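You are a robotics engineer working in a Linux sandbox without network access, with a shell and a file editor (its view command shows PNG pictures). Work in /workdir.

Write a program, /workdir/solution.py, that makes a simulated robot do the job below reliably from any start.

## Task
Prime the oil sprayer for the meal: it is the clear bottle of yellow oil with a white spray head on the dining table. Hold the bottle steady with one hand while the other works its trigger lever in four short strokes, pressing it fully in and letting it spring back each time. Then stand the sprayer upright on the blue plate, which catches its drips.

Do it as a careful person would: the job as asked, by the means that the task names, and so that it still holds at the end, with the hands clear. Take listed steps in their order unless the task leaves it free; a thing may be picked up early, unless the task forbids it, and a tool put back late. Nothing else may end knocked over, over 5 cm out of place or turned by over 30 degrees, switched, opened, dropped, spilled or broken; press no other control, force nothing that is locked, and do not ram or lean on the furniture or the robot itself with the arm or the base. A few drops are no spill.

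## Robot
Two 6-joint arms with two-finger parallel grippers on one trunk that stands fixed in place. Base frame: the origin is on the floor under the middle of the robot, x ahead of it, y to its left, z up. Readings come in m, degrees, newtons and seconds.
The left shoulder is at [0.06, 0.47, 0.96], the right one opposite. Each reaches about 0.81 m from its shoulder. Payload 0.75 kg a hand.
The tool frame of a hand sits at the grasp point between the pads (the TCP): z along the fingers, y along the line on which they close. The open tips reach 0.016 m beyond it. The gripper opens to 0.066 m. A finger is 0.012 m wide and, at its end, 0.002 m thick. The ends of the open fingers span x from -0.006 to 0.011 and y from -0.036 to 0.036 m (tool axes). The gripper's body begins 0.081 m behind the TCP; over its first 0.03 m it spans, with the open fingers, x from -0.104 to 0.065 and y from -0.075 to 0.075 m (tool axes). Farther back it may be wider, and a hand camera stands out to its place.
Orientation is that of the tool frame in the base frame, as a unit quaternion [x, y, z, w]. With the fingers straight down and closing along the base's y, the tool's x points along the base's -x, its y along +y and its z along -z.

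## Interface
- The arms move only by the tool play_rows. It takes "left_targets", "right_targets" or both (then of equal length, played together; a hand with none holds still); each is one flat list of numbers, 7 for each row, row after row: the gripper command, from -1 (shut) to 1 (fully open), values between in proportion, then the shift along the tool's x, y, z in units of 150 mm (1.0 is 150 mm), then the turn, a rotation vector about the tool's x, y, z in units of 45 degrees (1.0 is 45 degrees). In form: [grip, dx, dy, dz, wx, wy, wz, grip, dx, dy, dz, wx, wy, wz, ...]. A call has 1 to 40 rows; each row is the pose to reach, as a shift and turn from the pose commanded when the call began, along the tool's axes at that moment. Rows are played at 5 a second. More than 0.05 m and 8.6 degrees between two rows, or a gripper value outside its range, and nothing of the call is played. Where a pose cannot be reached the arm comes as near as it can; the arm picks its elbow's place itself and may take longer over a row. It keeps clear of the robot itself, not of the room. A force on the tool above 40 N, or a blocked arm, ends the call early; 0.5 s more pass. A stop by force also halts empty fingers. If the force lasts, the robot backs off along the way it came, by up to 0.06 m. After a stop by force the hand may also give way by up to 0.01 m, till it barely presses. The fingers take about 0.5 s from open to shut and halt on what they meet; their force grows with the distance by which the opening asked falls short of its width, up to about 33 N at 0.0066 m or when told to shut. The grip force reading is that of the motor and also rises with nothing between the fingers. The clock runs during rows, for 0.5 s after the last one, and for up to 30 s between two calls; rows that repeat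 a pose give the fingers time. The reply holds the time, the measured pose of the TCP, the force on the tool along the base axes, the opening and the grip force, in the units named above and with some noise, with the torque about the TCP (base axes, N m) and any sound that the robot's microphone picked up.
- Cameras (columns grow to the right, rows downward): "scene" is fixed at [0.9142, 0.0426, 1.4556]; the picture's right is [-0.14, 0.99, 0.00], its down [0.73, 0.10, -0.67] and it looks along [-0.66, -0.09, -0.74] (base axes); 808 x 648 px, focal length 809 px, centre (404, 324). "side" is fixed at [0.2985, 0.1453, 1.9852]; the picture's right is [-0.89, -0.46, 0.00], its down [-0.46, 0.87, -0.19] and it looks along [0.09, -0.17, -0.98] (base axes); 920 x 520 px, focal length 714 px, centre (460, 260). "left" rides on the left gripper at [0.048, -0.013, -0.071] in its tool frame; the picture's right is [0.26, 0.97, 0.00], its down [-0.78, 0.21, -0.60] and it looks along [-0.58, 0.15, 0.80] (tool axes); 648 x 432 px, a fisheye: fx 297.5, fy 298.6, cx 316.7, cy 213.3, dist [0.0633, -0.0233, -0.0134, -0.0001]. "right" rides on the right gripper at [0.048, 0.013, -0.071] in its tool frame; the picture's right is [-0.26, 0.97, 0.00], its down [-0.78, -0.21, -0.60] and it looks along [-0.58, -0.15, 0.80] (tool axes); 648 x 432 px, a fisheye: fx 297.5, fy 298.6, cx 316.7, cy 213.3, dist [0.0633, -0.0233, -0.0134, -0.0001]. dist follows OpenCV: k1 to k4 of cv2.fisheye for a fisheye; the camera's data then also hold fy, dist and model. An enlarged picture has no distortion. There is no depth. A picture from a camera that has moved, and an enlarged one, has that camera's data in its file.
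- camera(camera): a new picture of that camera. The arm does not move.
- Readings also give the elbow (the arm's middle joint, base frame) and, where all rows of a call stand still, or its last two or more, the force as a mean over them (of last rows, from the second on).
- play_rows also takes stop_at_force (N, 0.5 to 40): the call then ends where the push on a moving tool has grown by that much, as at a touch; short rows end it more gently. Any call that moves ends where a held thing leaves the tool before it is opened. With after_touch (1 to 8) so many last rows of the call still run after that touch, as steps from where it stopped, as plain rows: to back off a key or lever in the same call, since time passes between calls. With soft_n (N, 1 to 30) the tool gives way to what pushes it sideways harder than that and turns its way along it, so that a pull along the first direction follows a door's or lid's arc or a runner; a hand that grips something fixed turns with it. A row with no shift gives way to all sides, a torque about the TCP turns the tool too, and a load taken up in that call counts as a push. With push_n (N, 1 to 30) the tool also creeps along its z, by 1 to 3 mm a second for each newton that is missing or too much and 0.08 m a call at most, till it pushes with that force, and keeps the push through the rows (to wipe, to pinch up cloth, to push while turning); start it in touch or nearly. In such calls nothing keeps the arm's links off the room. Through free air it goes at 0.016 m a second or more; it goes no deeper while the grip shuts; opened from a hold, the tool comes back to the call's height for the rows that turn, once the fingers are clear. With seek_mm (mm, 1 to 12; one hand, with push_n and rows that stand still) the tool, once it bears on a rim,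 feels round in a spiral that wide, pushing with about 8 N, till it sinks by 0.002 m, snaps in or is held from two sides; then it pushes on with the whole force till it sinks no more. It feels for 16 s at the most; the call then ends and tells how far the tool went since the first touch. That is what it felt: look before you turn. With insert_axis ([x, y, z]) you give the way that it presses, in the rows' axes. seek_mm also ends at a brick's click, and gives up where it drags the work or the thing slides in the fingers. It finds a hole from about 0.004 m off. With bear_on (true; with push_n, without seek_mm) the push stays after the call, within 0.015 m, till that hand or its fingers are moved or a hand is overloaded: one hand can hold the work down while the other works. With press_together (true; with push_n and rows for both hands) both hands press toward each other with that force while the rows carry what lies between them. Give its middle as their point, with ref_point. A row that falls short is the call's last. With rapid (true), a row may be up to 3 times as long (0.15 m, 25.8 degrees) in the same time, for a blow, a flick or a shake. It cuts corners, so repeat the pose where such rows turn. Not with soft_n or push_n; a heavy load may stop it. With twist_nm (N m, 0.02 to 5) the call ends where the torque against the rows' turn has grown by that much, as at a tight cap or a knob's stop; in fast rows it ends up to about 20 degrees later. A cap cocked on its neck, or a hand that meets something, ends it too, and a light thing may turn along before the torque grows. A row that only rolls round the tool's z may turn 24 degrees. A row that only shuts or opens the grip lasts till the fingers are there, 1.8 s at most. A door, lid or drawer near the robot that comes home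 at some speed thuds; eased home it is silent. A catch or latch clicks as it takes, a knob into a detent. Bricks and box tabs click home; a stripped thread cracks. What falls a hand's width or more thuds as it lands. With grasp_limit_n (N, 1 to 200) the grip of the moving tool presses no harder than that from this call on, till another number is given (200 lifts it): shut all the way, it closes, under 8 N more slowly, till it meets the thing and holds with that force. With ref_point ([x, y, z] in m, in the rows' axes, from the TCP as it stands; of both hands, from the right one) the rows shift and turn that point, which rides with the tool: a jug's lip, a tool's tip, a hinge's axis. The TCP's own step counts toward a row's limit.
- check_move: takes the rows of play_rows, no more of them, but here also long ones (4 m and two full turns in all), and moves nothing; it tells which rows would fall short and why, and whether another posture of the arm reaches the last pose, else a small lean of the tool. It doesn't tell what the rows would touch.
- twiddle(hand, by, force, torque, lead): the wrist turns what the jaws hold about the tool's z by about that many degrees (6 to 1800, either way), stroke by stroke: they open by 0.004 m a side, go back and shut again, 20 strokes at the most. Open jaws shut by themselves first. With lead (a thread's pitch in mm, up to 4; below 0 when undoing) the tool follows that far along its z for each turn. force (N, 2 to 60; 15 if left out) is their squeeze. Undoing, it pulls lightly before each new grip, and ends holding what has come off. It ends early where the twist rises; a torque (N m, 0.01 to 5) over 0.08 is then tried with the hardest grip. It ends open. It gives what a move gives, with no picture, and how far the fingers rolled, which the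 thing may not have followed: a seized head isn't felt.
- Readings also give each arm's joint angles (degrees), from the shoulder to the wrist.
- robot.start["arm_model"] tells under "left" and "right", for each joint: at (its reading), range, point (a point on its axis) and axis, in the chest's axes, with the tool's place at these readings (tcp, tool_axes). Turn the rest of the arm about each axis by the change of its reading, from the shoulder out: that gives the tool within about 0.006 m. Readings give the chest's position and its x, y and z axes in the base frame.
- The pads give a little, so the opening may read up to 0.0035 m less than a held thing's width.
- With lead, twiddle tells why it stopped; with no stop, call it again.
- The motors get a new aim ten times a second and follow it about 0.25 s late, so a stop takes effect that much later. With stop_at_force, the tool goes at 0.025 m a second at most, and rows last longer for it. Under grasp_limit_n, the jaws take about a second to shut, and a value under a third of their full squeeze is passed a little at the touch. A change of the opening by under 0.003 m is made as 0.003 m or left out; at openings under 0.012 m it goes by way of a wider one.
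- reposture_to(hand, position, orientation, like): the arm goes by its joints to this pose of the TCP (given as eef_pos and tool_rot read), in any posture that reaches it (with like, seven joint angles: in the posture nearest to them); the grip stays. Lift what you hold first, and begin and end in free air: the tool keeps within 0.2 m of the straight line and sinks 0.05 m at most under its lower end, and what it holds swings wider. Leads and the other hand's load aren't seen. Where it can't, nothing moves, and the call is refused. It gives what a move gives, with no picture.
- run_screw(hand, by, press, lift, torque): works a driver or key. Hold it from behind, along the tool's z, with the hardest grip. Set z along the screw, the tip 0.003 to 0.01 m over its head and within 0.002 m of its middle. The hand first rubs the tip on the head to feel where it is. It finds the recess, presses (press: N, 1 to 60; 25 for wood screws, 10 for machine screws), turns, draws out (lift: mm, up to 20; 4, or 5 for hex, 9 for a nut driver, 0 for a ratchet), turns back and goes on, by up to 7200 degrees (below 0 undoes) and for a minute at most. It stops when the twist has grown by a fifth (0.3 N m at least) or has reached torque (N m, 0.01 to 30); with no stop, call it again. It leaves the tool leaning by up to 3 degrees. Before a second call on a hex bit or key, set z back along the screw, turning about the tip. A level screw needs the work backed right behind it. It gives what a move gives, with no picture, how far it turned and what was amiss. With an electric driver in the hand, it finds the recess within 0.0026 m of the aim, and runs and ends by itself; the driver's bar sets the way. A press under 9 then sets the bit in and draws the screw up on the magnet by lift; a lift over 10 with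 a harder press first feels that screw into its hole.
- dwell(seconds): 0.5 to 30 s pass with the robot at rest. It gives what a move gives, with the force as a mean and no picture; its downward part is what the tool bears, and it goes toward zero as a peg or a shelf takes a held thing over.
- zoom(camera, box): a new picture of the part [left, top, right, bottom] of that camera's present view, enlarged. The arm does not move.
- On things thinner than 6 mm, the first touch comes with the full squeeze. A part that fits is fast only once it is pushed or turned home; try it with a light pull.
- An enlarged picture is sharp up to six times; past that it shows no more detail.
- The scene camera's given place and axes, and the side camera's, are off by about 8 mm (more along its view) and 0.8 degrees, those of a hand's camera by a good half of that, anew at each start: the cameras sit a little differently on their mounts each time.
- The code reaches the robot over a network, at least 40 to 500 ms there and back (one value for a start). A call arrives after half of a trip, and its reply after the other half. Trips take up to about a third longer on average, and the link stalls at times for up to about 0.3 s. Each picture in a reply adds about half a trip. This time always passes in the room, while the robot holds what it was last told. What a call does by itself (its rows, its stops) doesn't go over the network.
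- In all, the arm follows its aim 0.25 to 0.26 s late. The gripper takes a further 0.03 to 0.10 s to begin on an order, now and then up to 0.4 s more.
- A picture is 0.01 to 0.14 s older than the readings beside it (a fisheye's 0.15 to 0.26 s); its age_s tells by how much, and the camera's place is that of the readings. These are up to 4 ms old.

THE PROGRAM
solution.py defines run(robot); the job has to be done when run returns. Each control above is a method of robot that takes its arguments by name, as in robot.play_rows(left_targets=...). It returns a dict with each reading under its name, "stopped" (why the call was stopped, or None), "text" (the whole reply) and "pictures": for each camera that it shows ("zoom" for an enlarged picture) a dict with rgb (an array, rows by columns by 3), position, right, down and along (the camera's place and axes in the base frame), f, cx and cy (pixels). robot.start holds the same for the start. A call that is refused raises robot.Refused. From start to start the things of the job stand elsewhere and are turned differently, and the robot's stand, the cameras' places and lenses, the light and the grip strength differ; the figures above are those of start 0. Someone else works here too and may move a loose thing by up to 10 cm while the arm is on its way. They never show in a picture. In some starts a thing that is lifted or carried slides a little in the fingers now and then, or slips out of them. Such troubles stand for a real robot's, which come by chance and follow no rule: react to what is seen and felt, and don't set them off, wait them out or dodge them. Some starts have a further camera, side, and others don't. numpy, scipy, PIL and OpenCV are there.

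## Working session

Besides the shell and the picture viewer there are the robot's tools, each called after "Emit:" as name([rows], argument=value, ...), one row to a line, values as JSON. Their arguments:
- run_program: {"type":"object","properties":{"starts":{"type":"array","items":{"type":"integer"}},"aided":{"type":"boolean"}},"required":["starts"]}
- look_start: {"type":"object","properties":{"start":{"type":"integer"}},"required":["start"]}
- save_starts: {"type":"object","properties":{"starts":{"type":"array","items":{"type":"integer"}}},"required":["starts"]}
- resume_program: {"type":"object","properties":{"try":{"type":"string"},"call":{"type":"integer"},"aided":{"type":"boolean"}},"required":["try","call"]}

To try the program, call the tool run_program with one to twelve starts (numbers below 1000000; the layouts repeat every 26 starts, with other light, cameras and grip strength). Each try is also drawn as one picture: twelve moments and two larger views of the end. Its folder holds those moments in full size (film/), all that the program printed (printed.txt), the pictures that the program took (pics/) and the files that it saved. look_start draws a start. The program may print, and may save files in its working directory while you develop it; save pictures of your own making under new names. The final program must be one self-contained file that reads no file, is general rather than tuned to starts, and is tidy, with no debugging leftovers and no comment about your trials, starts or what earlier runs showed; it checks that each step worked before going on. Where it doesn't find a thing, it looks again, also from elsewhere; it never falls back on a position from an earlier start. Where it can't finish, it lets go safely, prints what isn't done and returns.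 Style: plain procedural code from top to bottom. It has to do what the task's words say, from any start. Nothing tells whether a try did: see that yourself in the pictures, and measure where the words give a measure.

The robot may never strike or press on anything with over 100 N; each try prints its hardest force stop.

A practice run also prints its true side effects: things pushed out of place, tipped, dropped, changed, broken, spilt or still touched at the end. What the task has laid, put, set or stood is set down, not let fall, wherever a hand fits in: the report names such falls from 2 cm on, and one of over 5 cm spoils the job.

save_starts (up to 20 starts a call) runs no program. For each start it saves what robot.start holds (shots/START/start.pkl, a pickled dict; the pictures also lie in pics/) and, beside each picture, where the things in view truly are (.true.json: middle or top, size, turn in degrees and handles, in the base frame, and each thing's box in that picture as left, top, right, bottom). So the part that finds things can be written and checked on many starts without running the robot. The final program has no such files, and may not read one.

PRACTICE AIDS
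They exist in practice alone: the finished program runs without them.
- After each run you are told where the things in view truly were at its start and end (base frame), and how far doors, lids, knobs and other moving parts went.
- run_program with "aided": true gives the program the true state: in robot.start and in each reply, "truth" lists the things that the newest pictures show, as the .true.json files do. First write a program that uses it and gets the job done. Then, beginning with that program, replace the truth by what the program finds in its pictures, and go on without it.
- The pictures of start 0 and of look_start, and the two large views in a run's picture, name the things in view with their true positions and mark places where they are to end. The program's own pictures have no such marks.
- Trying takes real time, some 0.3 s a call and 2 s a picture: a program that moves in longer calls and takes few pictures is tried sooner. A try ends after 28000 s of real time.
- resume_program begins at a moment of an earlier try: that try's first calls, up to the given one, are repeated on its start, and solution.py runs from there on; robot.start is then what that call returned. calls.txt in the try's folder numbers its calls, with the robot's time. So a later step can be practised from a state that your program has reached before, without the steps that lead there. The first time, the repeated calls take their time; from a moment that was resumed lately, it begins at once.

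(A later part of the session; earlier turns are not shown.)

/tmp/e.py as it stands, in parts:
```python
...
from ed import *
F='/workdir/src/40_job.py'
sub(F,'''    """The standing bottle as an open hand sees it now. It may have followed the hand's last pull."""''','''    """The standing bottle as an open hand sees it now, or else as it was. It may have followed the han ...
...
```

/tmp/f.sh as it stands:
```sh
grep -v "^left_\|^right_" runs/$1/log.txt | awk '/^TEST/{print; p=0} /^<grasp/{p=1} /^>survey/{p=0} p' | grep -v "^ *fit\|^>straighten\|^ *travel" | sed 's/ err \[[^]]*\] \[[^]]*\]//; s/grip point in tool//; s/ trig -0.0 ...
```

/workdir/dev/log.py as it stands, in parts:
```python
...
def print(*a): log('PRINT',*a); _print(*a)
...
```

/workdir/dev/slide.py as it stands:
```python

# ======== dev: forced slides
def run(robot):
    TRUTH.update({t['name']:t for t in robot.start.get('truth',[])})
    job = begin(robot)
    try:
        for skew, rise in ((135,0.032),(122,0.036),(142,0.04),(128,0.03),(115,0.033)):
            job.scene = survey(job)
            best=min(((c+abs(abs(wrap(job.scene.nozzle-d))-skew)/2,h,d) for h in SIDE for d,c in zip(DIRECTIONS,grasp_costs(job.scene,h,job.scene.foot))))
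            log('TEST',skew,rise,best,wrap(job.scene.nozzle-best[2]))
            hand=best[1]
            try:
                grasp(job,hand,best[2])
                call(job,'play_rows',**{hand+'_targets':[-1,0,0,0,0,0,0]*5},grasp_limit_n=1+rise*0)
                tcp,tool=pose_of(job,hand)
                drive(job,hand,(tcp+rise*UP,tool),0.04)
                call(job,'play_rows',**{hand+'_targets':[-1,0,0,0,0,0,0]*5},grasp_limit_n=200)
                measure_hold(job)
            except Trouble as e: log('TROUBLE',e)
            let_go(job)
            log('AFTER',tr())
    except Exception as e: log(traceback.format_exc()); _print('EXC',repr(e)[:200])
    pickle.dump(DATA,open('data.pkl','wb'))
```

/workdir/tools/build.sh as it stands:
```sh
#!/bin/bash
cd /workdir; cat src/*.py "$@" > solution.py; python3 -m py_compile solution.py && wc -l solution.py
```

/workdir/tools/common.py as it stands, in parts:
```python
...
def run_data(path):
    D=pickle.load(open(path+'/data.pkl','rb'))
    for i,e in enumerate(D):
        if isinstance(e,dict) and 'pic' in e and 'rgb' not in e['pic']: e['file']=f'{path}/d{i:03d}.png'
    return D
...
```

```bash
cd /workdir; sed -i "s#F='/workdir/src/40_job.py'#F='40_job.py'#" /tmp/e.py; python /tmp/e.py && tools/build.sh dev/log.py dev/slide.py; sed -n '/^def watch/,/^def rise/p' src/40_job.py; grep -h STOPPED runs/048_*/log.txt | cut -c1-140; bash /tmp/f.sh 048_start13 | grep -B12 -A12 "trig [1-9]" | head -60
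```

```text
1623 solution.py
def watch(job, hand, sprayer, pulled=(0, 0, 0)):
    """The standing bottle as an open hand sees it now, or else as it was. It may have followed the hand's last pull."""
    view, guess = look(job, hand), dict(sprayer, foot=sprayer["foot"] + np.multiply(pulled, 0.4))
    reach = 0.01 + 0.4 * np.linalg.norm(pulled)
    fit = max((fit_sprayer(view, guess, reach, 8, lower) for lower in ("oil", "neck")), key=merit)
    return fit if merit(fit) > WEAK_MERIT else sprayer


def centre(job, hand, sprayer):
    """Centre an open hand on the bottle, which may have settled against a finger."""
    for _ in range(3):
        tcp, tool = pose_of(job, hand)
        aside = seat(sprayer, tcp)[1] @ tool[:, 1]
        if abs(aside) < 0.0015:
            break
        drive(job, hand, (tcp + np.clip(aside, -0.005, 0.005) * tool[:, 1], tool), 0.02)
        sprayer = watch(job, hand, sprayer)
    return sprayer


def unhook(job, hand, sprayer):
    """Lower an open hand that may have caught the trigger. Where it meets the top of the glass, it backs off."""
    for _ in range(6):
        sprayer = centre(job, hand, sprayer)
        tcp, tool = pose_of(job, hand)
        if tcp[2] - job.shift[2] < TABLE + GRASP_HEIGHT - 0.005:
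            break
        drive(job, hand, (tcp - 0.015 * UP, tool), 0.02)
        reached = pose_of(job, hand)[0]
        if tcp[2] - reached[2] < 0.009:
            drive(job, hand, (reached + 0.006 * UP, tool), 0.02)
        sprayer = watch(job, hand, sprayer)
    return sprayer


def release(job):
    """Take the pressure off the bottle, open the hand and draw it back until the bottle is seen to stand clear."""
    with suppress(Trouble):
        measure_hold(job)
    hand, sprayer = job.holder, held_sprayer(job)
    job.holder, job.scene.nozzle = None, azimuth(sprayer["axes"][:, 0])
    settle(job, hand)
    set_grip(job, hand, 1)
    stood = sprayer = centre(job, hand, watch(job, hand, sprayer))
    along = heading(direction_of(job, hand))
    pull = -0.025 * along
    for _ in range(8):
        tcp, tool = pose_of(job, hand)
        if seat(sprayer, tcp)[1] @ along > WAY_BACK - 0.003:
            return
        move(job, hand, (tcp + pull, tool), 0.05, 0.012)
        before, sprayer = sprayer, watch(job, hand, sprayer, pull)
        if sprayer is before or (seat(stood, tcp)[1] - seat(sprayer, tcp)[1]) @ along > 0.012:
            sprayer = unhook(job, hand, sprayer)


def rise(job, hand):
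STOPPED play_rows stopped in row 7 (right hand): the held thing left the tool; the commanded pose is now the measured one | t: 271.5
STOPPED play_rows stopped in row 5 (right hand): the held thing left the tool; the commanded pose is now the measured one | t: 347.4
STOPPED play_rows stopped in row 6 (right hand): the held thing left the tool; the commanded pose is now the measured one | t: 41.5
STOPPED play_rows stopped in row 10 (right hand): the held thing left the tool; the commanded pose is now the measured one | t: 220.0
STOPPED play_rows stopped in row 5 (right hand): the held thing left the tool; the commanded pose is now the measured one | t: 303.3
STOPPED play_rows stopped in row 9 (right hand): the held thing left the tool; the commanded pose is now the measured one | t: 101.4
  STOPPED play_rows stopped in row 7 (left hand): the held thing left the tool; the commanded pose is now the measured one | t: 181.9
STOPPED play_rows stopped in row 5 (left hand): the held thing left the tool; the commanded pose is now the measured one | t: 242.0
STOPPED play_rows stopped in row 10 (right hand): the held thing left the tool; the commanded pose is now the measured one | t: 188.1
STOPPED play_rows stopped in row 6 (right hand): the held thing left the tool; the commanded pose is now the measured one | t: 210.2
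STOPPED play_rows stopped in row 6 (right hand): the force on the tool passed its limit at 40 N (the readings are from after the stop); the 
STOPPED play_rows stopped in row 9 (right hand): the held thing left the tool; the commanded pose is now the measured one | t: 132.6
STOPPED play_rows stopped in row 10 (right hand): the held thing left the tool; the commanded pose is now the measured one | t: 216.7
STOPPED play_rows stopped in row 6 (left hand): the force on the tool passed its limit at 40 N (the readings are from after the stop); the c
  drive r [ 0.55  -0.01   0.896] F[-1 -3 -1] o0.0658 t87.5 [true (0.544,-0.012,0.750) nz -116 tilt 0]
  drive r [ 0.523 -0.023  0.891] F[ 0  2 -2] o0.0658 t91.2 [true (0.544,-0.012,0.750) nz -116 tilt 0]
  drive r [ 0.498 -0.037  0.89 ] F[ 2  0 -1] o0.0658 t94.8 [true (0.544,-0.012,0.750) nz -116 tilt 0]
  drive r [ 0.472 -0.05   0.892] F[-1 -3 -1] o0.0658 t98.6 [true (0.544,-0.012,0.750) nz -116 tilt 0]
>rise #48 right
<rise [true (0.544,-0.012,0.750) nz -116 tilt 0]
AFTER [true (0.544,-0.012,0.750) nz -116 tilt 0]
TEST 122 0.036 (np.float64(9.614299581788377), 'right', np.int64(10)) -126
<grasp  [ 3.8 -0.5 -1.2] axis [-55.1   0.5 -15.9] nozzle -137.0 shift [-0.035 -0.002  0.007] [true (0.544,-0.013,0.750) nz -116 tilt 0]
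drive r [ 0.536 -0.015  0.909] F[-4 -7 -5] o0.0537 t149.9 [true (0.520,-0.023,0.748) nz -121 tilt 11 trig 0.5]
TROUBLE the bottle is not seen between the fingers
>set_down #75
  drive r [ 0.537 -0.013  0.912] F[1 1 2] o0.0389 t158.2 [true (0.515,-0.021,0.750) nz -130 tilt 5 trig 12.9]
  drive r [ 0.538 -0.013  0.912] F[ -7 -10   6] o0.0386 t161.6 [true (0.515,-0.021,0.749) nz -131 tilt 5 trig 13.0]
>release #77
  set_grip r [ 0.538 -0.013  0.912] F[-3 -4  1] o0.0656 [true (0.518,-0.021,0.749) nz -124 tilt 5]
  drive r [ 0.508 -0.019  0.907] F[ 0 -1 -2] o0.0656 t170.4 [true (0.505,-0.027,0.750) nz -132 tilt 0]
  drive r [ 0.479 -0.024  0.907] F[ 2  0 -1] o0.0656 t174.3 [true (0.493,-0.026,0.749) nz -140 tilt 5]
>rise #85 right
<rise [true (0.500,-0.030,0.750) nz -142 tilt 2]
AFTER [true (0.500,-0.030,0.750) nz -142 tilt 2]
TEST 142 0.04 (np.float64(0.07347346438548014), 'right', np.int64(10)) -142
<grasp  [ 0.5 -0.4 -1.3] axis [-54.9   0.1 -16.4] nozzle -153.1 shift [-0.032  0.001  0.009] [true (0.503,-0.034,0.750) nz -142 tilt 0]
STOPPED play_rows stopped in row 10 (right hand): the held thing left the tool; the commanded pose is now the measured one | t: 220.0
drive r [ 0.496 -0.033  0.912] F[-1 -3  1] o0.0451 t220.0 [true (0.509,-0.032,0.750) nz -142 tilt 0]
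hold  [36.4 -2.3 18.6] axis [-55.    0.6 -15.9] nozzle -153.2 z0.751 [true (0.509,-0.032,0.750) nz -142 tilt 0]
```

Emit:
run_program(starts=[18,13,6,112,39,122], aided=true)

```text
start 18: the program ran to its end; ended at 375 s after 240 calls; force stops 1, the hardest at 40 N; side effects: none; picture: runs/049_start18/film.png
truly, at the start (base frame, m): oil sprayer middle [0.468, -0.111, 0.87], turned -94.0 degrees; oil sprayer trigger middle [0.471, -0.073, 0.943], turned to -0.0 degrees (shut 0.0, open 20.0); side plate middle [0.48, 0.164, 0.761], turned -179.0 degrees
truly, at the end (base frame, m): oil sprayer middle [0.481, -0.113, 0.87], turned -116.0 degrees; oil sprayer trigger middle [0.497, -0.08, 0.943], turned to -0.0 degrees (shut 0.0, open 20.0); side plate middle [0.48, 0.164, 0.761], turned -179.0 degrees
truly, parts that move: oil sprayer trigger turns from 0 (shut) to 20 (open) degrees: -0 at the start, -0 to 0.3 on the way, -0 at the end

start 13: the program ran to its end; ended at 480 s after 240 calls; force stops 0; side effects: none; picture: runs/049_start13/film.png
truly, at the start (base frame, m): oil sprayer middle [0.514, -0.031, 0.87], turned 62.0 degrees; oil sprayer trigger middle [0.497, -0.064, 0.943], turned to -0.0 degrees (shut 0.0, open 20.0); side plate middle [0.49, 0.236, 0.761], turned -7.0 degrees; mug middle [0.624, -0.167, 0.798], turned -110.0 degrees
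truly, at the end (base frame, m): oil sprayer middle [0.617, 0.003, 0.87], turned 66.0 degrees; oil sprayer trigger middle [0.602, -0.031, 0.943], turned to -0.0 degrees (shut 0.0, open 20.0); side plate middle [0.49, 0.236, 0.761], turned -7.0 degrees; mug middle [0.624, -0.167, 0.798], turned -110.0 degrees; tea jug middle [0.829, 0.095, 0.807], turned -70.0 degrees
truly, parts that move: oil sprayer trigger turns from 0 (shut) to 20 (open) degrees: -0 at the start, -0 to 1.1 on the way, -0 at the end

start 6: the program ran to its end; ended at 364 s after 228 calls; force stops 0; side effects: none; picture: runs/049_start6/film.png
truly, at the start (base frame, m): oil sprayer middle [0.559, -0.042, 0.87], turned -9.0 degrees; oil sprayer trigger middle [0.522, -0.037, 0.943], turned to -0.0 degrees (shut 0.0, open 20.0); side plate middle [0.51, 0.12, 0.761], turned 90.0 degrees; mug middle [0.624, -0.317, 0.798], turned -110.0 degrees
truly, at the end (base frame, m): oil sprayer middle [0.56, -0.017, 0.87], turned -2.0 degrees; oil sprayer trigger middle [0.522, -0.015, 0.943], turned to -0.0 degrees (shut 0.0, open 20.0); side plate middle [0.51, 0.12, 0.761], turned 90.0 degrees; mug middle [0.624, -0.317, 0.798], turned -110.0 degrees; tea jug middle [0.829, -0.055, 0.807], turned -70.0 degrees
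truly, parts that move: oil sprayer trigger turns from 0 (shut) to 20 (open) degrees: -0 at the start, -0 to 0.5 on the way, -0 at the end

start 112: the program ran to its end; ended at 446 s after 269 calls; force stops 0; side effects: none; picture: runs/049_start112/film.png
truly, at the start (base frame, m): oil sprayer middle [0.604, -0.129, 0.87], turned -47.0 degrees; oil sprayer trigger middle [0.579, -0.102, 0.943], turned to -0.0 degrees (shut 0.0, open 20.0); side plate middle [0.51, 0.12, 0.761], turned 90.0 degrees
truly, at the end (base frame, m): oil sprayer middle [0.593, -0.123, 0.87], turned -38.0 degrees; oil sprayer trigger middle [0.563, -0.1, 0.943], turned to -0.0 degrees (shut 0.0, open 20.0); side plate middle [0.51, 0.12, 0.761], turned 90.0 degrees; mug middle [0.624, -0.317, 0.798], turned -110.0 degrees
truly, parts that move: oil sprayer trigger turns from 0 (shut) to 20 (open) degrees: -0 at the start, -0 to 4.9 on the way, -0 at the end

start 39: the program ran to its end; ended at 447 s after 236 calls; force stops 0; side effects: none; picture: runs/049_start39/film.png
truly, at the start (base frame, m): oil sprayer middle [0.514, -0.031, 0.87], turned 62.0 degrees; oil sprayer trigger middle [0.497, -0.064, 0.943], turned to -0.0 degrees (shut 0.0, open 20.0); side plate middle [0.49, 0.236, 0.761], turned -7.0 degrees
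truly, at the end (base frame, m): oil sprayer middle [0.577, -0.009, 0.87], turned 47.0 degrees; oil sprayer trigger middle [0.551, -0.037, 0.943], turned to -0.0 degrees (shut 0.0, open 20.0); side plate middle [0.49, 0.236, 0.761], turned -7.0 degrees; mug middle [0.624, -0.167, 0.798], turned -110.0 degrees
truly, parts that move: oil sprayer trigger turns from 0 (shut) to 20 (open) degrees: -0 at the start, -0 to 2.1 on the way, -0 at the end

start 122: the program ran to its end; ended at 385 s after 225 calls; force stops 0; side effects: none; picture: runs/049_start122/film.png
truly, at the start (base frame, m): oil sprayer middle [0.468, -0.111, 0.87], turned -94.0 degrees; oil sprayer trigger middle [0.471, -0.074, 0.943], turned to -0.0 degrees (shut 0.0, open 20.0); side plate middle [0.48, 0.164, 0.761], turned -179.0 degrees
truly, at the end (base frame, m): oil sprayer middle [0.509, -0.101, 0.87], turned -128.0 degrees; oil sprayer trigger middle [0.533, -0.072, 0.943], turned to -0.0 degrees (shut 0.0, open 20.0); side plate middle [0.48, 0.164, 0.761], turned -179.0 degrees; mug middle [0.624, -0.317, 0.798], turned -110.0 degrees
truly, parts that move: oil sprayer trigger turns from 0 (shut) to 20 (open) degrees: -0 at the start, -0 to -0 on the way, -0 at the end
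```

```bash
cd /workdir; cp -r src bak/src_run049; tools/build.sh dev/log.py
```

```text
1600 solution.py
```

Emit:
run_program(starts=[124,125,126,127,128,129,130,131,132,133,134,135], aided=true)

```text
start 124: the program ran to its end; ended at 292 s after 168 calls; force stops 0; side effects: none; picture: runs/050_start124/film.png
truly, at the start (base frame, m): oil sprayer middle [0.366, -0.145, 0.87], turned 93.0 degrees; oil sprayer trigger middle [0.367, -0.182, 0.943], turned to -0.0 degrees (shut 0.0, open 20.0); side plate middle [0.552, -0.028, 0.761], turned 45.0 degrees; mug middle [0.322, -0.418, 0.798], turned -155.0 degrees; tea jug middle [0.653, -0.378, 0.807], turned -115.0 degrees
truly, at the end (base frame, m): oil sprayer middle [0.551, -0.026, 0.875], turned -18.0 degrees; oil sprayer trigger middle [0.515, -0.015, 0.948], turned to -0.0 degrees (shut 0.0, open 20.0); side plate middle [0.552, -0.028, 0.761], turned 45.0 degrees; mug middle [0.322, -0.418, 0.798], turned -155.0 degrees
truly, parts that move: oil sprayer trigger turns from 0 (shut) to 20 (open) degrees: -0 at the start, -0 to 20 on the way, -0 at the end
The sprayer is primed and stands on the blue plate.

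start 125: the program ran to its end; ended at 366 s after 222 calls; force stops 0; side effects: none; picture: runs/050_start125/film.png
truly, at the start (base frame, m): oil sprayer middle [0.675, -0.129, 0.87], turned -8.0 degrees; oil sprayer trigger middle [0.638, -0.125, 0.943], turned to -0.0 degrees (shut 0.0, open 20.0); side plate middle [0.508, -0.008, 0.761], turned 6.0 degrees
truly, at the end (base frame, m): oil sprayer middle [0.51, -0.002, 0.875], turned -11.0 degrees; oil sprayer trigger middle [0.473, 0.005, 0.948], turned to -0.0 degrees (shut 0.0, open 20.0); side plate middle [0.508, -0.008, 0.761], turned 6.0 degrees
truly, parts that move: oil sprayer trigger turns from 0 (shut) to 20 (open) degrees: -0 at the start, -0 to 20 on the way, -0 at the end
Starting again: a move of the right hand was stopped: stopped in row 6 (right hand): the held thing left the tool; the commanded pose is now the measured one
The sprayer is primed and stands on the blue plate.

start 126: the program ran to its end; ended at 293 s after 158 calls; force stops 0; side effects: none; picture: runs/050_start126/film.png
truly, at the start (base frame, m): oil sprayer middle [0.517, -0.038, 0.87], turned -87.0 degrees; oil sprayer trigger middle [0.515, -0.001, 0.943], turned to -0.0 degrees (shut 0.0, open 20.0); side plate middle [0.488, 0.249, 0.761], turned 93.0 degrees
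truly, at the end (base frame, m): oil sprayer middle [0.488, 0.239, 0.875], turned 15.0 degrees; oil sprayer trigger middle [0.452, 0.229, 0.948], turned to -0.0 degrees (shut 0.0, open 20.0); side plate middle [0.488, 0.249, 0.761], turned 93.0 degrees
truly, parts that move: oil sprayer trigger turns from 0 (shut) to 20 (open) degrees: -0 at the start, -0 to 20 on the way, -0 at the end
The sprayer is primed and stands on the blue plate.

start 127: the program ran to its end; ended at 265 s after 166 calls; force stops 0; side effects: table mug tipped; table mug was pushed out of place; picture: runs/050_start127/film.png
truly, at the start (base frame, m): oil sprayer middle [0.318, -0.196, 0.87], turned -109.0 degrees; oil sprayer trigger middle [0.33, -0.16, 0.943], turned to -0.0 degrees (shut 0.0, open 20.0); side plate middle [0.526, 0.006, 0.761], turned -47.0 degrees; mug middle [0.322, -0.418, 0.798], turned -155.0 degrees; tea jug middle [0.653, -0.378, 0.807], turned -115.0 degrees
truly, at the end (base frame, m): oil sprayer middle [0.534, 0.004, 0.875], turned -15.0 degrees; oil sprayer trigger middle [0.498, 0.014, 0.948], turned to -0.0 degrees (shut 0.0, open 20.0); side plate middle [0.526, 0.006, 0.761], turned -47.0 degrees; mug middle [0.289, -0.345, 0.78], turned 180.0 degrees
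truly, parts that move: oil sprayer trigger turns from 0 (shut) to 20 (open) degrees: -0 at the start, -0 to 20 on the way, -0 at the end
The sprayer is primed and stands on the blue plate.

start 128: the program ran to its end; ended at 233 s after 109 calls; force stops 0; side effects: none; picture: runs/050_start128/film.png
truly, at the start (base frame, m): oil sprayer middle [0.519, -0.131, 0.87], turned -95.0 degrees; oil sprayer trigger middle [0.523, -0.094, 0.943], turned to -0.0 degrees (shut 0.0, open 20.0); side plate middle [0.51, 0.07, 0.761], turned 90.0 degrees
truly, at the end (base frame, m): oil sprayer middle [0.5, 0.069, 0.875], turned -21.0 degrees; oil sprayer trigger middle [0.466, 0.083, 0.948], turned to -0.0 degrees (shut 0.0, open 20.0); side plate middle [0.51, 0.07, 0.761], turned 90.0 degrees
truly, parts that move: oil sprayer trigger turns from 0 (shut) to 20 (open) degrees: -0 at the start, -0 to 20 on the way, -0 at the end
The sprayer is primed and stands on the blue plate.

start 129: the program ran to its end; ended at 275 s after 155 calls; force stops 0; side effects: none; picture: runs/050_start129/film.png
truly, at the start (base frame, m): oil sprayer middle [0.515, -0.05, 0.87], turned -32.0 degrees; oil sprayer trigger middle [0.483, -0.03, 0.943], turned to -0.0 degrees (shut 0.0, open 20.0); side plate middle [0.51, 0.12, 0.761], turned 90.0 degrees
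truly, at the end (base frame, m): oil sprayer middle [0.502, 0.123, 0.875], turned -7.0 degrees; oil sprayer trigger middle [0.464, 0.128, 0.948], turned to -0.0 degrees (shut 0.0, open 20.0); side plate middle [0.51, 0.12, 0.761], turned 90.0 degrees
truly, parts that move: oil sprayer trigger turns from 0 (shut) to 20 (open) degrees: -0 at the start, -0 to 20 on the way, -0 at the end
The sprayer is primed and stands on the blue plate.

start 130: the program ran to its end; ended at 198 s after 104 calls; force stops 0; side effects: none; picture: runs/050_start130/film.png
truly, at the start (base frame, m): oil sprayer middle [0.487, -0.123, 0.87], turned -35.0 degrees; oil sprayer trigger middle [0.456, -0.101, 0.943], turned to -0.0 degrees (shut 0.0, open 20.0); side plate middle [0.51, 0.07, 0.761], turned 90.0 degrees
truly, at the end (base frame, m): oil sprayer middle [0.511, 0.07, 0.875], turned -35.0 degrees; oil sprayer trigger middle [0.48, 0.091, 0.948], turned to -0.0 degrees (shut 0.0, open 20.0); side plate middle [0.51, 0.07, 0.761], turned 90.0 degrees
truly, parts that move: oil sprayer trigger turns from 0 (shut) to 20 (open) degrees: -0 at the start, -0 to 20 on the way, -0 at the end
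The sprayer is primed and stands on the blue plate.

start 131: the program ran to its end; ended at 331 s after 166 calls; force stops 0; side effects: none; picture: runs/050_start131/film.png
truly, at the start (base frame, m): oil sprayer middle [0.343, -0.22, 0.87], turned 175.0 degrees; oil sprayer trigger middle [0.38, -0.224, 0.943], turned to -0.0 degrees (shut 0.0, open 20.0); side plate middle [0.544, 0.019, 0.761], turned 130.0 degrees; mug middle [0.322, -0.418, 0.798], turned -155.0 degrees; tea jug middle [0.653, -0.378, 0.807], turned -115.0 degrees
truly, at the end (base frame, m): oil sprayer middle [0.546, 0.014, 0.875], turned 5.0 degrees; oil sprayer trigger middle [0.508, 0.01, 0.948], turned to -0.0 degrees (shut 0.0, open 20.0); side plate middle [0.544, 0.019, 0.761], turned 131.0 degrees; mug middle [0.322, -0.418, 0.798], turned -155.0 degrees
truly, parts that move: oil sprayer trigger turns from 0 (shut) to 20 (open) degrees: -0 at the start, -0 to 20 on the way, -0 at the end
The sprayer is primed and stands on the blue plate.

start 132: the program ran to its end; ended at 632 s after 364 calls; force stops 0; side effects: none; picture: runs/050_start132/film.png
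truly, at the start (base frame, m): oil sprayer middle [0.59, -0.208, 0.87], turned 71.0 degrees; oil sprayer trigger middle [0.578, -0.243, 0.943], turned to -0.0 degrees (shut 0.0, open 20.0); side plate middle [0.509, 0.045, 0.761], turned -89.0 degrees; mug middle [0.624, -0.367, 0.798], turned -110.0 degrees
truly, at the end (base frame, m): oil sprayer middle [0.508, 0.036, 0.875], turned 5.0 degrees; oil sprayer trigger middle [0.47, 0.033, 0.948], turned to -0.0 degrees (shut 0.0, open 20.0); side plate middle [0.509, 0.045, 0.761], turned -89.0 degrees
truly, parts that move: oil sprayer trigger turns from 0 (shut) to 20 (open) degrees: -0 at the start, -0 to 20 on the way, -0 at the end
Starting again: the bottle has slid in the fingers
Starting again: the bottle has slid in the fingers
Starting again: a move of the left hand was stopped: stopped in row 6 (left hand): the held thing left the tool; the commanded pose is now the measured one
The sprayer is primed and stands on the blue plate.

start 133: the program ran to its end; ended at 307 s after 152 calls; force stops 0; side effects: none; picture: runs/050_start133/film.png
truly, at the start (base frame, m): oil sprayer middle [0.635, -0.182, 0.87], turned -91.0 degrees; oil sprayer trigger middle [0.636, -0.145, 0.943], turned to -0.0 degrees (shut 0.0, open 20.0); side plate middle [0.494, 0.074, 0.761], turned -5.0 degrees
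truly, at the end (base frame, m): oil sprayer middle [0.484, 0.073, 0.875], turned -3.0 degrees; oil sprayer trigger middle [0.447, 0.076, 0.948], turned to -0.0 degrees (shut 0.0, open 20.0); side plate middle [0.494, 0.074, 0.761], turned -5.0 degrees; mug middle [0.624, -0.317, 0.798], turned -110.0 degrees
truly, parts that move: oil sprayer trigger turns from 0 (shut) to 20 (open) degrees: -0 at the start, -0 to 20 on the way, -0 at the end
Starting again: a move of the right hand was stopped: stopped in row 7 (right hand): the held thing left the tool; the commanded pose is now the measured one
The sprayer is primed and stands on the blue plate.

start 134: the program ran to its end; ended at 193 s after 115 calls; force stops 0; side effects: none; picture: runs/050_start134/film.png
truly, at the start (base frame, m): oil sprayer middle [0.536, -0.122, 0.87], turned -62.0 degrees; oil sprayer trigger middle [0.519, -0.089, 0.943], turned to -0.0 degrees (shut 0.0, open 20.0); side plate middle [0.51, 0.07, 0.761], turned 90.0 degrees; mug middle [0.624, -0.367, 0.798], turned -110.0 degrees
truly, at the end (base frame, m): oil sprayer middle [0.511, 0.068, 0.875], turned -29.0 degrees; oil sprayer trigger middle [0.478, 0.086, 0.948], turned to -0.0 degrees (shut 0.0, open 20.0); side plate middle [0.51, 0.07, 0.761], turned 90.0 degrees
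truly, parts that move: oil sprayer trigger turns from 0 (shut) to 20 (open) degrees: -0 at the start, -0 to 20 on the way, -0 at the end
The sprayer is primed and stands on the blue plate.

start 135: the program ran to its end; ended at 535 s after 288 calls; force stops 0; side effects: none; picture: runs/050_start135/film.png
truly, at the start (base frame, m): oil sprayer middle [0.627, -0.172, 0.87], turned 152.0 degrees; oil sprayer trigger middle [0.66, -0.19, 0.943], turned to -0.0 degrees (shut 0.0, open 20.0); side plate middle [0.51, 0.12, 0.761], turned 90.0 degrees
truly, at the end (base frame, m): oil sprayer middle [0.505, 0.119, 0.875], turned -25.0 degrees; oil sprayer trigger middle [0.471, 0.135, 0.948], turned to -0.0 degrees (shut 0.0, open 20.0); side plate middle [0.51, 0.12, 0.761], turned 90.0 degrees
truly, parts that move: oil sprayer trigger turns from 0 (shut) to 20 (open) degrees: -0 at the start, -0 to 20 on the way, -0 at the end
Starting again: a move of the right hand was stopped: stopped in row 7 (right hand): the held thing left the tool; the commanded pose is now the measured one
Starting again: the bottle has slid in the fingers
Starting again: the bottle has slid in the fingers
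The sprayer is primed and stands on the blue plate.
```

```bash
cd /workdir; export OMP_NUM_THREADS=1; python - <<'E'
import sys; sys.path.insert(0,'/workdir/tools')
from common import *
D=run_data('/workdir/runs/050_start127'); last=None
for i,e in enumerate(D):
    m=e['truth'].get('mug'); k=None if not m else (m['centre'],m.get('tilt'))
    if k!=last: print(i,e['n'],e['tag'],e['cam'],k); last=k
E
grep -v "^ *fit" runs/050_start127/log.txt | cut -c1-190 | head -100
```

```text
0 3 survey scene ([0.322, -0.418, 0.798], 0)
5 11 grasp right ([0.313, -0.408, 0.803], 15)
6 13 grasp right ([0.283, -0.36, 0.788], 72)
7 15 grasp right ([0.285, -0.359, 0.788], 73)
9 19 grasp right ([0.289, -0.345, 0.78], 89)
>survey #0
  travel r [ 0.299 -0.283  1.187] F[8 8 7] o0.0659 err [-2.4 -1.9  5.8] q[40.0, -18.8, 0.0, 86.9, -2.9, 92.9, 10.2] t1.9
  travel l [0.298 0.284 1.187] F[ 9 -8 14] o0.0659 err [-3.4  2.6  5.8] q[40.1, -18.8, 0.0, 86.6, -3.1, 93.4, 10.4] t3.6
  search_sprayer [0] foot [ 0.3288 -0.2085  0.7576] lean [ 1.1 -1.1] nz -0.0 q [0.84, 0.79, 1.78]
  search_sprayer [1] None
  search_sprayer [2] foot [ 0.3235 -0.1844  0.7544] lean [-0.6  1.8] nz -0.0 q [0.88, 0.56, 1.59]
  search_plate [ 0.533 -0.004  0.75 ] 0.99 true [0.526, 0.006, 0.761]
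<survey foot [ 0.324 -0.203  0.75 ] nz 72 plate [ 0.533 -0.004  0.75 ] obst 0 [true (0.317,-0.200,0.750) nz 71 tilt 0 trig -0.0]
plan_grasp namespace(hand='right', grasp=(95), foot=array([ 0.433, -0.204,  0.75 ]), direction=(95), final=False, cost=(3.805884708489098))
>grasp #5 right 95
  travel r [ 0.401 -0.353  1.048] F[1 1 4] o0.0659 err [ 0.8 -1.   0.9] q[-8.8, -8.5, 0.0, 120.4, -117.8, -71.4, 33.0] t12.8
  travel r [ 0.338 -0.343  0.883] F[ 3 -1  3] o0.0659 err [ 2.1 -0.6  1.4] q[-8.7, 14.3, 0.0, 132.7, -118.0, -71.6, 33.1] t14.1
  search_sprayer [3] foot [ 0.3273 -0.2069  0.7552] lean [ 0.7 -0.7] nz -0.1 q [0.81, 0.81, 1.78]
  has_moved False
  drive r [ 0.306 -0.276  0.864] F[-3  0 -4] o0.0659 err [-0.3  0.4  0.1] [ 0.   0.4 -0.2] t19.5 [true (0.317,-0.200,0.750) nz 71 tilt 0 trig -0.0]
  drive r [ 0.302 -0.227  0.865] F[ 1  1 -3] o0.0659 err [-0.2  1.3  1.1] [ 0.3 -0.1  0.4] t22.6 [true (0.317,-0.200,0.750) nz 71 tilt 0 trig -0.0]
  drive r [ 0.305 -0.227  0.862] F[ 3  0 -4] o0.0659 err [ 1.9  0.9 -1. ] [-0.1 -0.4 -0.1] t25.1 [true (0.317,-0.200,0.750) nz 71 tilt 0 trig -0.0]
  drive r [ 0.303 -0.226  0.863] F[-2  1  1] o0.0659 err [-1.   1.   0.8] [ 0.2 -0.3  0.1] t27.6 [true (0.317,-0.200,0.750) nz 71 tilt 0 trig -0.0]
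  drive r [ 0.301 -0.194  0.863] F[ 3  1 -1] o0.0659 err [0.2 0.6 0.2] [0.2 0.3 0.1] t30.5 [true (0.317,-0.200,0.750) nz 71 tilt 0 trig -0.0]
  set_grip r [ 0.301 -0.194  0.863] F[1 2 1] o0.0572 [true (0.316,-0.200,0.750) nz 71 tilt 0 trig -0.0]
  hold grip point in tool [ 1.3 -0.1 -0.2] axis [-55.3   0.3 -14.8] nozzle -23.8 z0.750 [true (0.316,-0.200,0.750) nz 71 tilt 0 trig -0.0]
<grasp grip point in tool [ 1.3 -0.1 -0.2] axis [-55.3   0.3 -14.8] nozzle -23.8 shift [-0.022  0.009 -0.   ] [true (0.316,-0.200,0.750) nz 71 tilt 0 trig -0.0]
>draw_in #21
>carry #21 [ 0.433 -0.204  0.75 ] 95
  drive r [ 0.301 -0.194  0.902] F[ 0 -1 -6] o0.0572 err [-0.3 -0.   1.2] [-0.1 -0.3  0.1] t35.5 [true (0.316,-0.200,0.789) nz 71 tilt 1 trig -0.0]
  hold grip point in tool [ 1.3 -0.   0. ] axis [-55.3   0.3 -14.9] nozzle -23.8 z0.789 [true (0.316,-0.200,0.789) nz 71 tilt 1 trig -0.0]
  drive r [ 0.338 -0.194  0.9  ] F[-1  0 -3] o0.0572 err [-0.3  0.9 -0.3] [ 0.2 -0.2  0.1] t38.3 [true (0.353,-0.200,0.789) nz 71 tilt 1 trig -0.0]
  hold grip point in tool [ 1.2  0.  -0.1] axis [-55.3   0.3 -15.1] nozzle -23.8 z0.788 [true (0.353,-0.200,0.788) nz 71 tilt 1 trig -0.0]
  drive r [ 0.375 -0.195  0.898] F[ 1  0 -7] o0.0572 err [-0.3 -0.1 -2.3] [-0.4  0.3  0.4] t41.1 [true (0.390,-0.201,0.787) nz 72 tilt 0 trig -0.0]
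  hold grip point in tool [ 1.1  0.  -0.1] axis [-55.3   0.3 -15.1] nozzle -23.9 z0.786 [true (0.390,-0.201,0.787) nz 72 tilt 0 trig -0.0]
  drive r [ 0.413 -0.194  0.9  ] F[ 4  1 -6] o0.0572 err [ 0.8  0.7 -0.9] [ 0.1  0.1 -0. ] t44.0 [true (0.428,-0.201,0.789) nz 71 tilt 1 trig -0.0]
  hold grip point in tool [ 1.   0.1 -0.3] axis [-55.2   0.4 -15.4] nozzle -23.9 z0.787 [true (0.428,-0.201,0.789) nz 71 tilt 1 trig -0.0]
>check_place #29
  search_plate [ 0.533 -0.004  0.75 ] 0.99 true [0.526, 0.006, 0.761]
  search_sprayer [15] None
  search_plate [0.524 0.018 0.75 ] 0.99 true [0.526, 0.006, 0.761]
  search_sprayer [16] None
  travel l [0.35  0.298 1.184] F[-13   6 -16] o0.0659 err [-0.2  0.4  2.8] q[29.2, -3.2, 0.0, 69.8, 2.6, 107.9, -29.8] t46.8
  search_plate [0.522 0.022 0.75 ] 0.99 true [0.526, 0.006, 0.761]
  search_sprayer [17] foot [ 0.429  -0.1747  0.7927] lean [-0.4  2. ] nz -0.0 q [0.89, 0.77, 1.61]
  sight_held [(array([-0.39,  0.57, -0.72]), array([0., 0.])), (array([ 0.17, -0.74, -0.65]), array([ 8., -4.]))]
<check_place 0.003 believed [ -97. -199.] [true (0.428,-0.201,0.789) nz 71 tilt 1 trig -0.0] plate [0.526, 0.006, 0.761]
>straighten #33
  hold grip point in tool [ 1.   0.  -0.2] axis [-55.2   0.4 -15.3] nozzle -24.0 z0.787 [true (0.428,-0.201,0.789) nz 71 tilt 1 trig -0.0]
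>set_down #34
  drive r [ 0.413 -0.194  0.891] F[ 3  1 -3] o0.0572 err [-0.1 -0.4  1. ] [-0.2 -0.1 -0.1] t50.6 [true (0.428,-0.201,0.780) nz 71 tilt 1 trig -0.0]
  drive r [ 0.412 -0.193  0.88 ] F[ 4  0 -5] o0.0572 err [-0.9  0.8  0.5] [-0.  -0.1  0.1] t52.7 [true (0.427,-0.200,0.769) nz 71 tilt 1 trig -0.0]
  drive r [ 0.412 -0.194  0.871] F[-5 -1 -3] o0.0572 err [-0.6 -0.4  1.1] [-0.  -0.2 -0. ] t54.7 [true (0.427,-0.202,0.759) nz 71 tilt 1 trig -0.0]
  drive r [ 0.413 -0.194  0.862] F[-2  0 -3] o0.0572 err [-0.  -0.2  1.9] [0.3 0.1 0. ] t56.8 [true (0.428,-0.201,0.750) nz 71 tilt 1 trig -0.0]
  drive r [ 0.415 -0.192  0.861] F[ 5 -1  5] o0.0572 err [ 2.   2.6 11. ] [ 1.3  0.1 -0.2] t59.0 [true (0.430,-0.198,0.750) nz 71 tilt 0 trig -0.0]
  drive r [ 0.416 -0.191  0.86 ] F[-6 -4 20] o0.057 err [ 3.1  3.2 20.5] [ 1.4 -0.5 -0. ] t62.0 [true (0.431,-0.198,0.750) nz 71 tilt 0 trig -0.0]
>release #40
  hold grip point in tool [ 0.6 -0.  -0.4] axis [-55.7  -0.2 -13.5] nozzle -23.8 z0.748 [true (0.431,-0.198,0.750) nz 71 tilt 0 trig -0.0]
  travel r [ 0.416 -0.191  0.861] F[-4 -3 -1] o0.057 err [-0.1  0.   0.3] q[13.0, 36.7, 0.0, 111.9, -90.8, -74.2, 32.8] t63.5
  set_grip r [ 0.416 -0.191  0.861] F[-6 -1 -1] o0.0659 [true (0.431,-0.198,0.750) nz 72 tilt 0 trig -0.0]
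  drive r [ 0.419 -0.216  0.861] F[-4  0 -1] o0.0659 err [ 0.8  0.1 -0.2] [-0.4 -0.3 -0.1] t67.9 [true (0.431,-0.198,0.750) nz 72 tilt 0 trig -0.0]
  drive r [ 0.422 -0.24   0.861] F[ 0  1 -2] o0.0659 err [0.3 0.1 0.4] [ 0.2 -0.2  0.1] t70.8 [true (0.431,-0.198,0.750) nz 72 tilt 0 trig -0.0]
  drive r [ 0.426 -0.265  0.862] F[ 7  0 -3] o0.0659 err [ 1.7 -0.   0.7] [-0.2 -0.4 -0.1] t73.8 [true (0.431,-0.198,0.750) nz 72 tilt 0 trig -0.0]
  drive r [ 0.429 -0.29   0.862] F[ 1  0 -2] o0.0659 err [0.6 0.1 0.2] [ 0.1  0.1 -0. ] t76.7 [true (0.431,-0.198,0.750) nz 72 tilt 0 trig -0.0]
>rise #52 right
  travel r [ 0.455 -0.291  1.03 ] F[ 0  0 -8] o0.0659 err [1.3 0.  2.9] q[-1.9, 13.6, 0.0, 107.0, -103.7, -81.5, 31.9] t79.0
<rise [true (0.431,-0.198,0.750) nz 72 tilt 0 trig -0.0]
>survey #53
  travel r [ 0.299 -0.283  1.188] F[ 2  1 -7] o0.0659 err [-1.9 -2.   7. ] q[40.0, -18.9, 0.0, 86.7, -3.0, 92.8, 9.8] t83.1
  travel l [0.298 0.283 1.187] F[11 -8 13] o0.0659 err [-3.6  2.2  5.9] q[40.1, -18.8, 0.0, 86.6, -2.9, 93.4, 9.8] t84.4
  search_sprayer [25] foot [ 0.4384 -0.2045  0.7533] lean [ 0.3 -0.6] nz -0.0 q [0.88, 0.79, 1.83]
  search_sprayer [26] foot [ 0.4474 -0.2058  0.7555] lean [-2.9  0.5] nz 0.0 q [0.74, 0.66, 1.37]
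  search_sprayer [27] None
  search_plate [ 0.533 -0.004  0.75 ] 0.99 true [0.526, 0.006, 0.761]
<survey foot [ 0.437 -0.202  0.75 ] nz 72 plate [ 0.533 -0.004  0.75 ] obst 2 [true (0.431,-0.198,0.750) nz 72 tilt 0 trig -0.0]
plan_grasp namespace(hand='right', grasp=(-20), foot=array([ 0.51875283, -0.01803632,  0.75      ]), direction=(87.5), final=True, cost=(1.0610362524564245))
>grasp #58 right -20
  travel r [ 0.316 -0.103  1.053] F[ 1 -2  2] o0.0659 err [-0.2  1.  -0.1] q[77.6, 8.0, 0.0, 100.9, 116.1, -72.8, -43.6] t94.4
  travel r [ 0.305 -0.152  0.883] F[1 1 3] o0.0659 err [0.2 1.8 1.1] q[77.5, 25.5, 0.0, 111.9, 116.5, -72.7, -43.9] t95.5
  search_sprayer [28] foot [ 0.4378 -0.2036  0.7518] lean [ 0.1 -0.3] nz -0.0 q [0.89, 0.78, 1.83]
  has_moved False
  drive r [ 0.355 -0.162  0.873] F[ 1  0 -1] o0.0659 err [-0.7  1.1  0. ] [-0.1  0.1  0.2] t101.3 [true (0.431,-0.198,0.750) nz 72 tilt 0 trig -0.0]
  drive r [ 0.398 -0.177  0.87 ] F[ 2  8 -3] o0.0659 err [0.7 0.7 1.2] [-0.2 -0.4  0.2] t104.3 [true (0.431,-0.198,0.750) nz 72 tilt 0 trig -0.0]
  drive r [ 0.396 -0.18   0.866] F[ 0 -2 -1] o0.0659 err [-1.  -1.  -1.4] [-0.   0.3  0.1] t106.8 [true (0.431,-0.198,0.750) nz 72 tilt 0 trig -0.0]
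  drive r [ 0.397 -0.178  0.867] F[ 2  5 -3] o0.0659 err [0.3 0.5 0.3] [ 0.4 -0.   0. ] t109.3 [true (0.431,-0.198,0.750) nz 72 tilt 0 trig -0.0]
  drive r [ 0.428 -0.191  0.87 ] F[ 0  0 -2] o0.0659 err [ 0.1 -1.6  1.5] [-0.4 -0.  -0.1] t112.4 [true (0.431,-0.198,0.750) nz 72 tilt 0 trig -0.0]
  set_grip r [ 0.428 -0.191  0.87 ] F[-1 -2  0] o0.0568 [true (0.430,-0.198,0.750) nz 71 tilt 0 trig -0.0]
  hold grip point in tool [2.6 0.2 0.3] axis [-55.4  -0.1 -14.7] nozzle 96.0 z0.750 [true (0.430,-0.198,0.750) nz 71 tilt 0 trig -0.0]
<grasp grip point in tool [2.6 0.2 0.3] axis [-55.4  -0.1 -14.7] nozzle 96.0 shift [-0.005  0.01   0.005] [true (0.430,-0.198,0.750) nz 71 tilt 0 trig -0.0]
>draw_in #74
>carry #74 [ 0.519 -0.018  0.75 ] 87.5
  drive r [ 0.427 -0.192  0.907] F[ 2  3 -8] o0.0568 err [-0.6 -0.7 -1.2] [ 0.   0.2 -0.1] t118.0 [true (0.429,-0.199,0.786) nz 71 tilt 0 trig -0.0]
  hold grip point in tool [2.6 0.2 0.4] axis [-55.4  -0.1 -14.5] nozzle 95.9 z0.787 [true (0.429,-0.199,0.786) nz 71 tilt 0 trig -0.0]
  drive r [ 0.445 -0.156  0.909] F[ 2  2 -7] o0.0568 err [ 1.  -1.2  0.8] [-0.1 -0.3 -0.3] t122.6 [true (0.448,-0.165,0.789) nz 92 tilt 1 trig -0.0]
  hold grip point in tool [ 2.9  0.2 -0.4] axis [-55.3  -0.2 -14.9] nozzle 96.0 z0.789 [true (0.448,-0.165,0.789) nz 92 tilt 1 trig -0.0]
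  drive r [ 0.462 -0.117  0.916] F[ 4  4 -6] o0.0568 err [0.4 1.6 1.3] [ 0.2 -0.3  0.6] t127.4 [true (0.468,-0.128,0.798) nz 115 tilt 1 trig -0.0]
  hold grip point in tool [2.5 0.1 0.3] axis [-55.3   0.1 -14.9] nozzle 95.9 z0.796 [true (0.468,-0.128,0.798) nz 115 tilt 1 trig -0.0]
  drive r [ 0.48  -0.084  0.917] F[ 2  2 -3] o0.0568 err [ 2.5 -1.7  1.8] [-0.4 -0.3 -0.3] t132.1 [true (0.489,-0.096,0.800) nz 135 tilt 1 trig -0.0]
  hold grip point in tool [2.4 0.4 0.8] axis [-55.3   0.  -15. ] nozzle 95.9 z0.797 [true (0.489,-0.096,0.800) nz 135 tilt 1 trig -0.0]
  drive r [ 0.496 -0.048  0.914] F[ 4  2 -5] o0.0568 err [ 1.2 -1.9 -0.6] [-0.1 -0.  -0.4] t136.7 [true (0.509,-0.060,0.801) nz 156 tilt 2 trig -0.0]
  hold grip point in tool [2.7 0.2 0.3] axis [-55.4   0.1 -14.7] nozzle 95.8 z0.794 [true (0.509,-0.060,0.801) nz 156 tilt 2 trig -0.0]
  drive r [ 0.512 -0.01   0.907] F[ 4  3 -4] o0.0568 err [ 0.3 -1.  -1.4] [-0.3 -0.1  0.1] t141.5 [true (0.528,-0.019,0.796) nz 178 tilt 3 trig -0.0]
  hold grip point in tool [2.6 0.3 0.1] axis [-55.4  -0.1 -14.6] nozzle 95.8 z0.787 [true (0.528,-0.019,0.796) nz 178 tilt 3 trig -0.0]
>check_place #86
  search_plate [ 0.533 -0.005  0.75 ] 0.99 true [0.526, 0.006, 0.761]
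```

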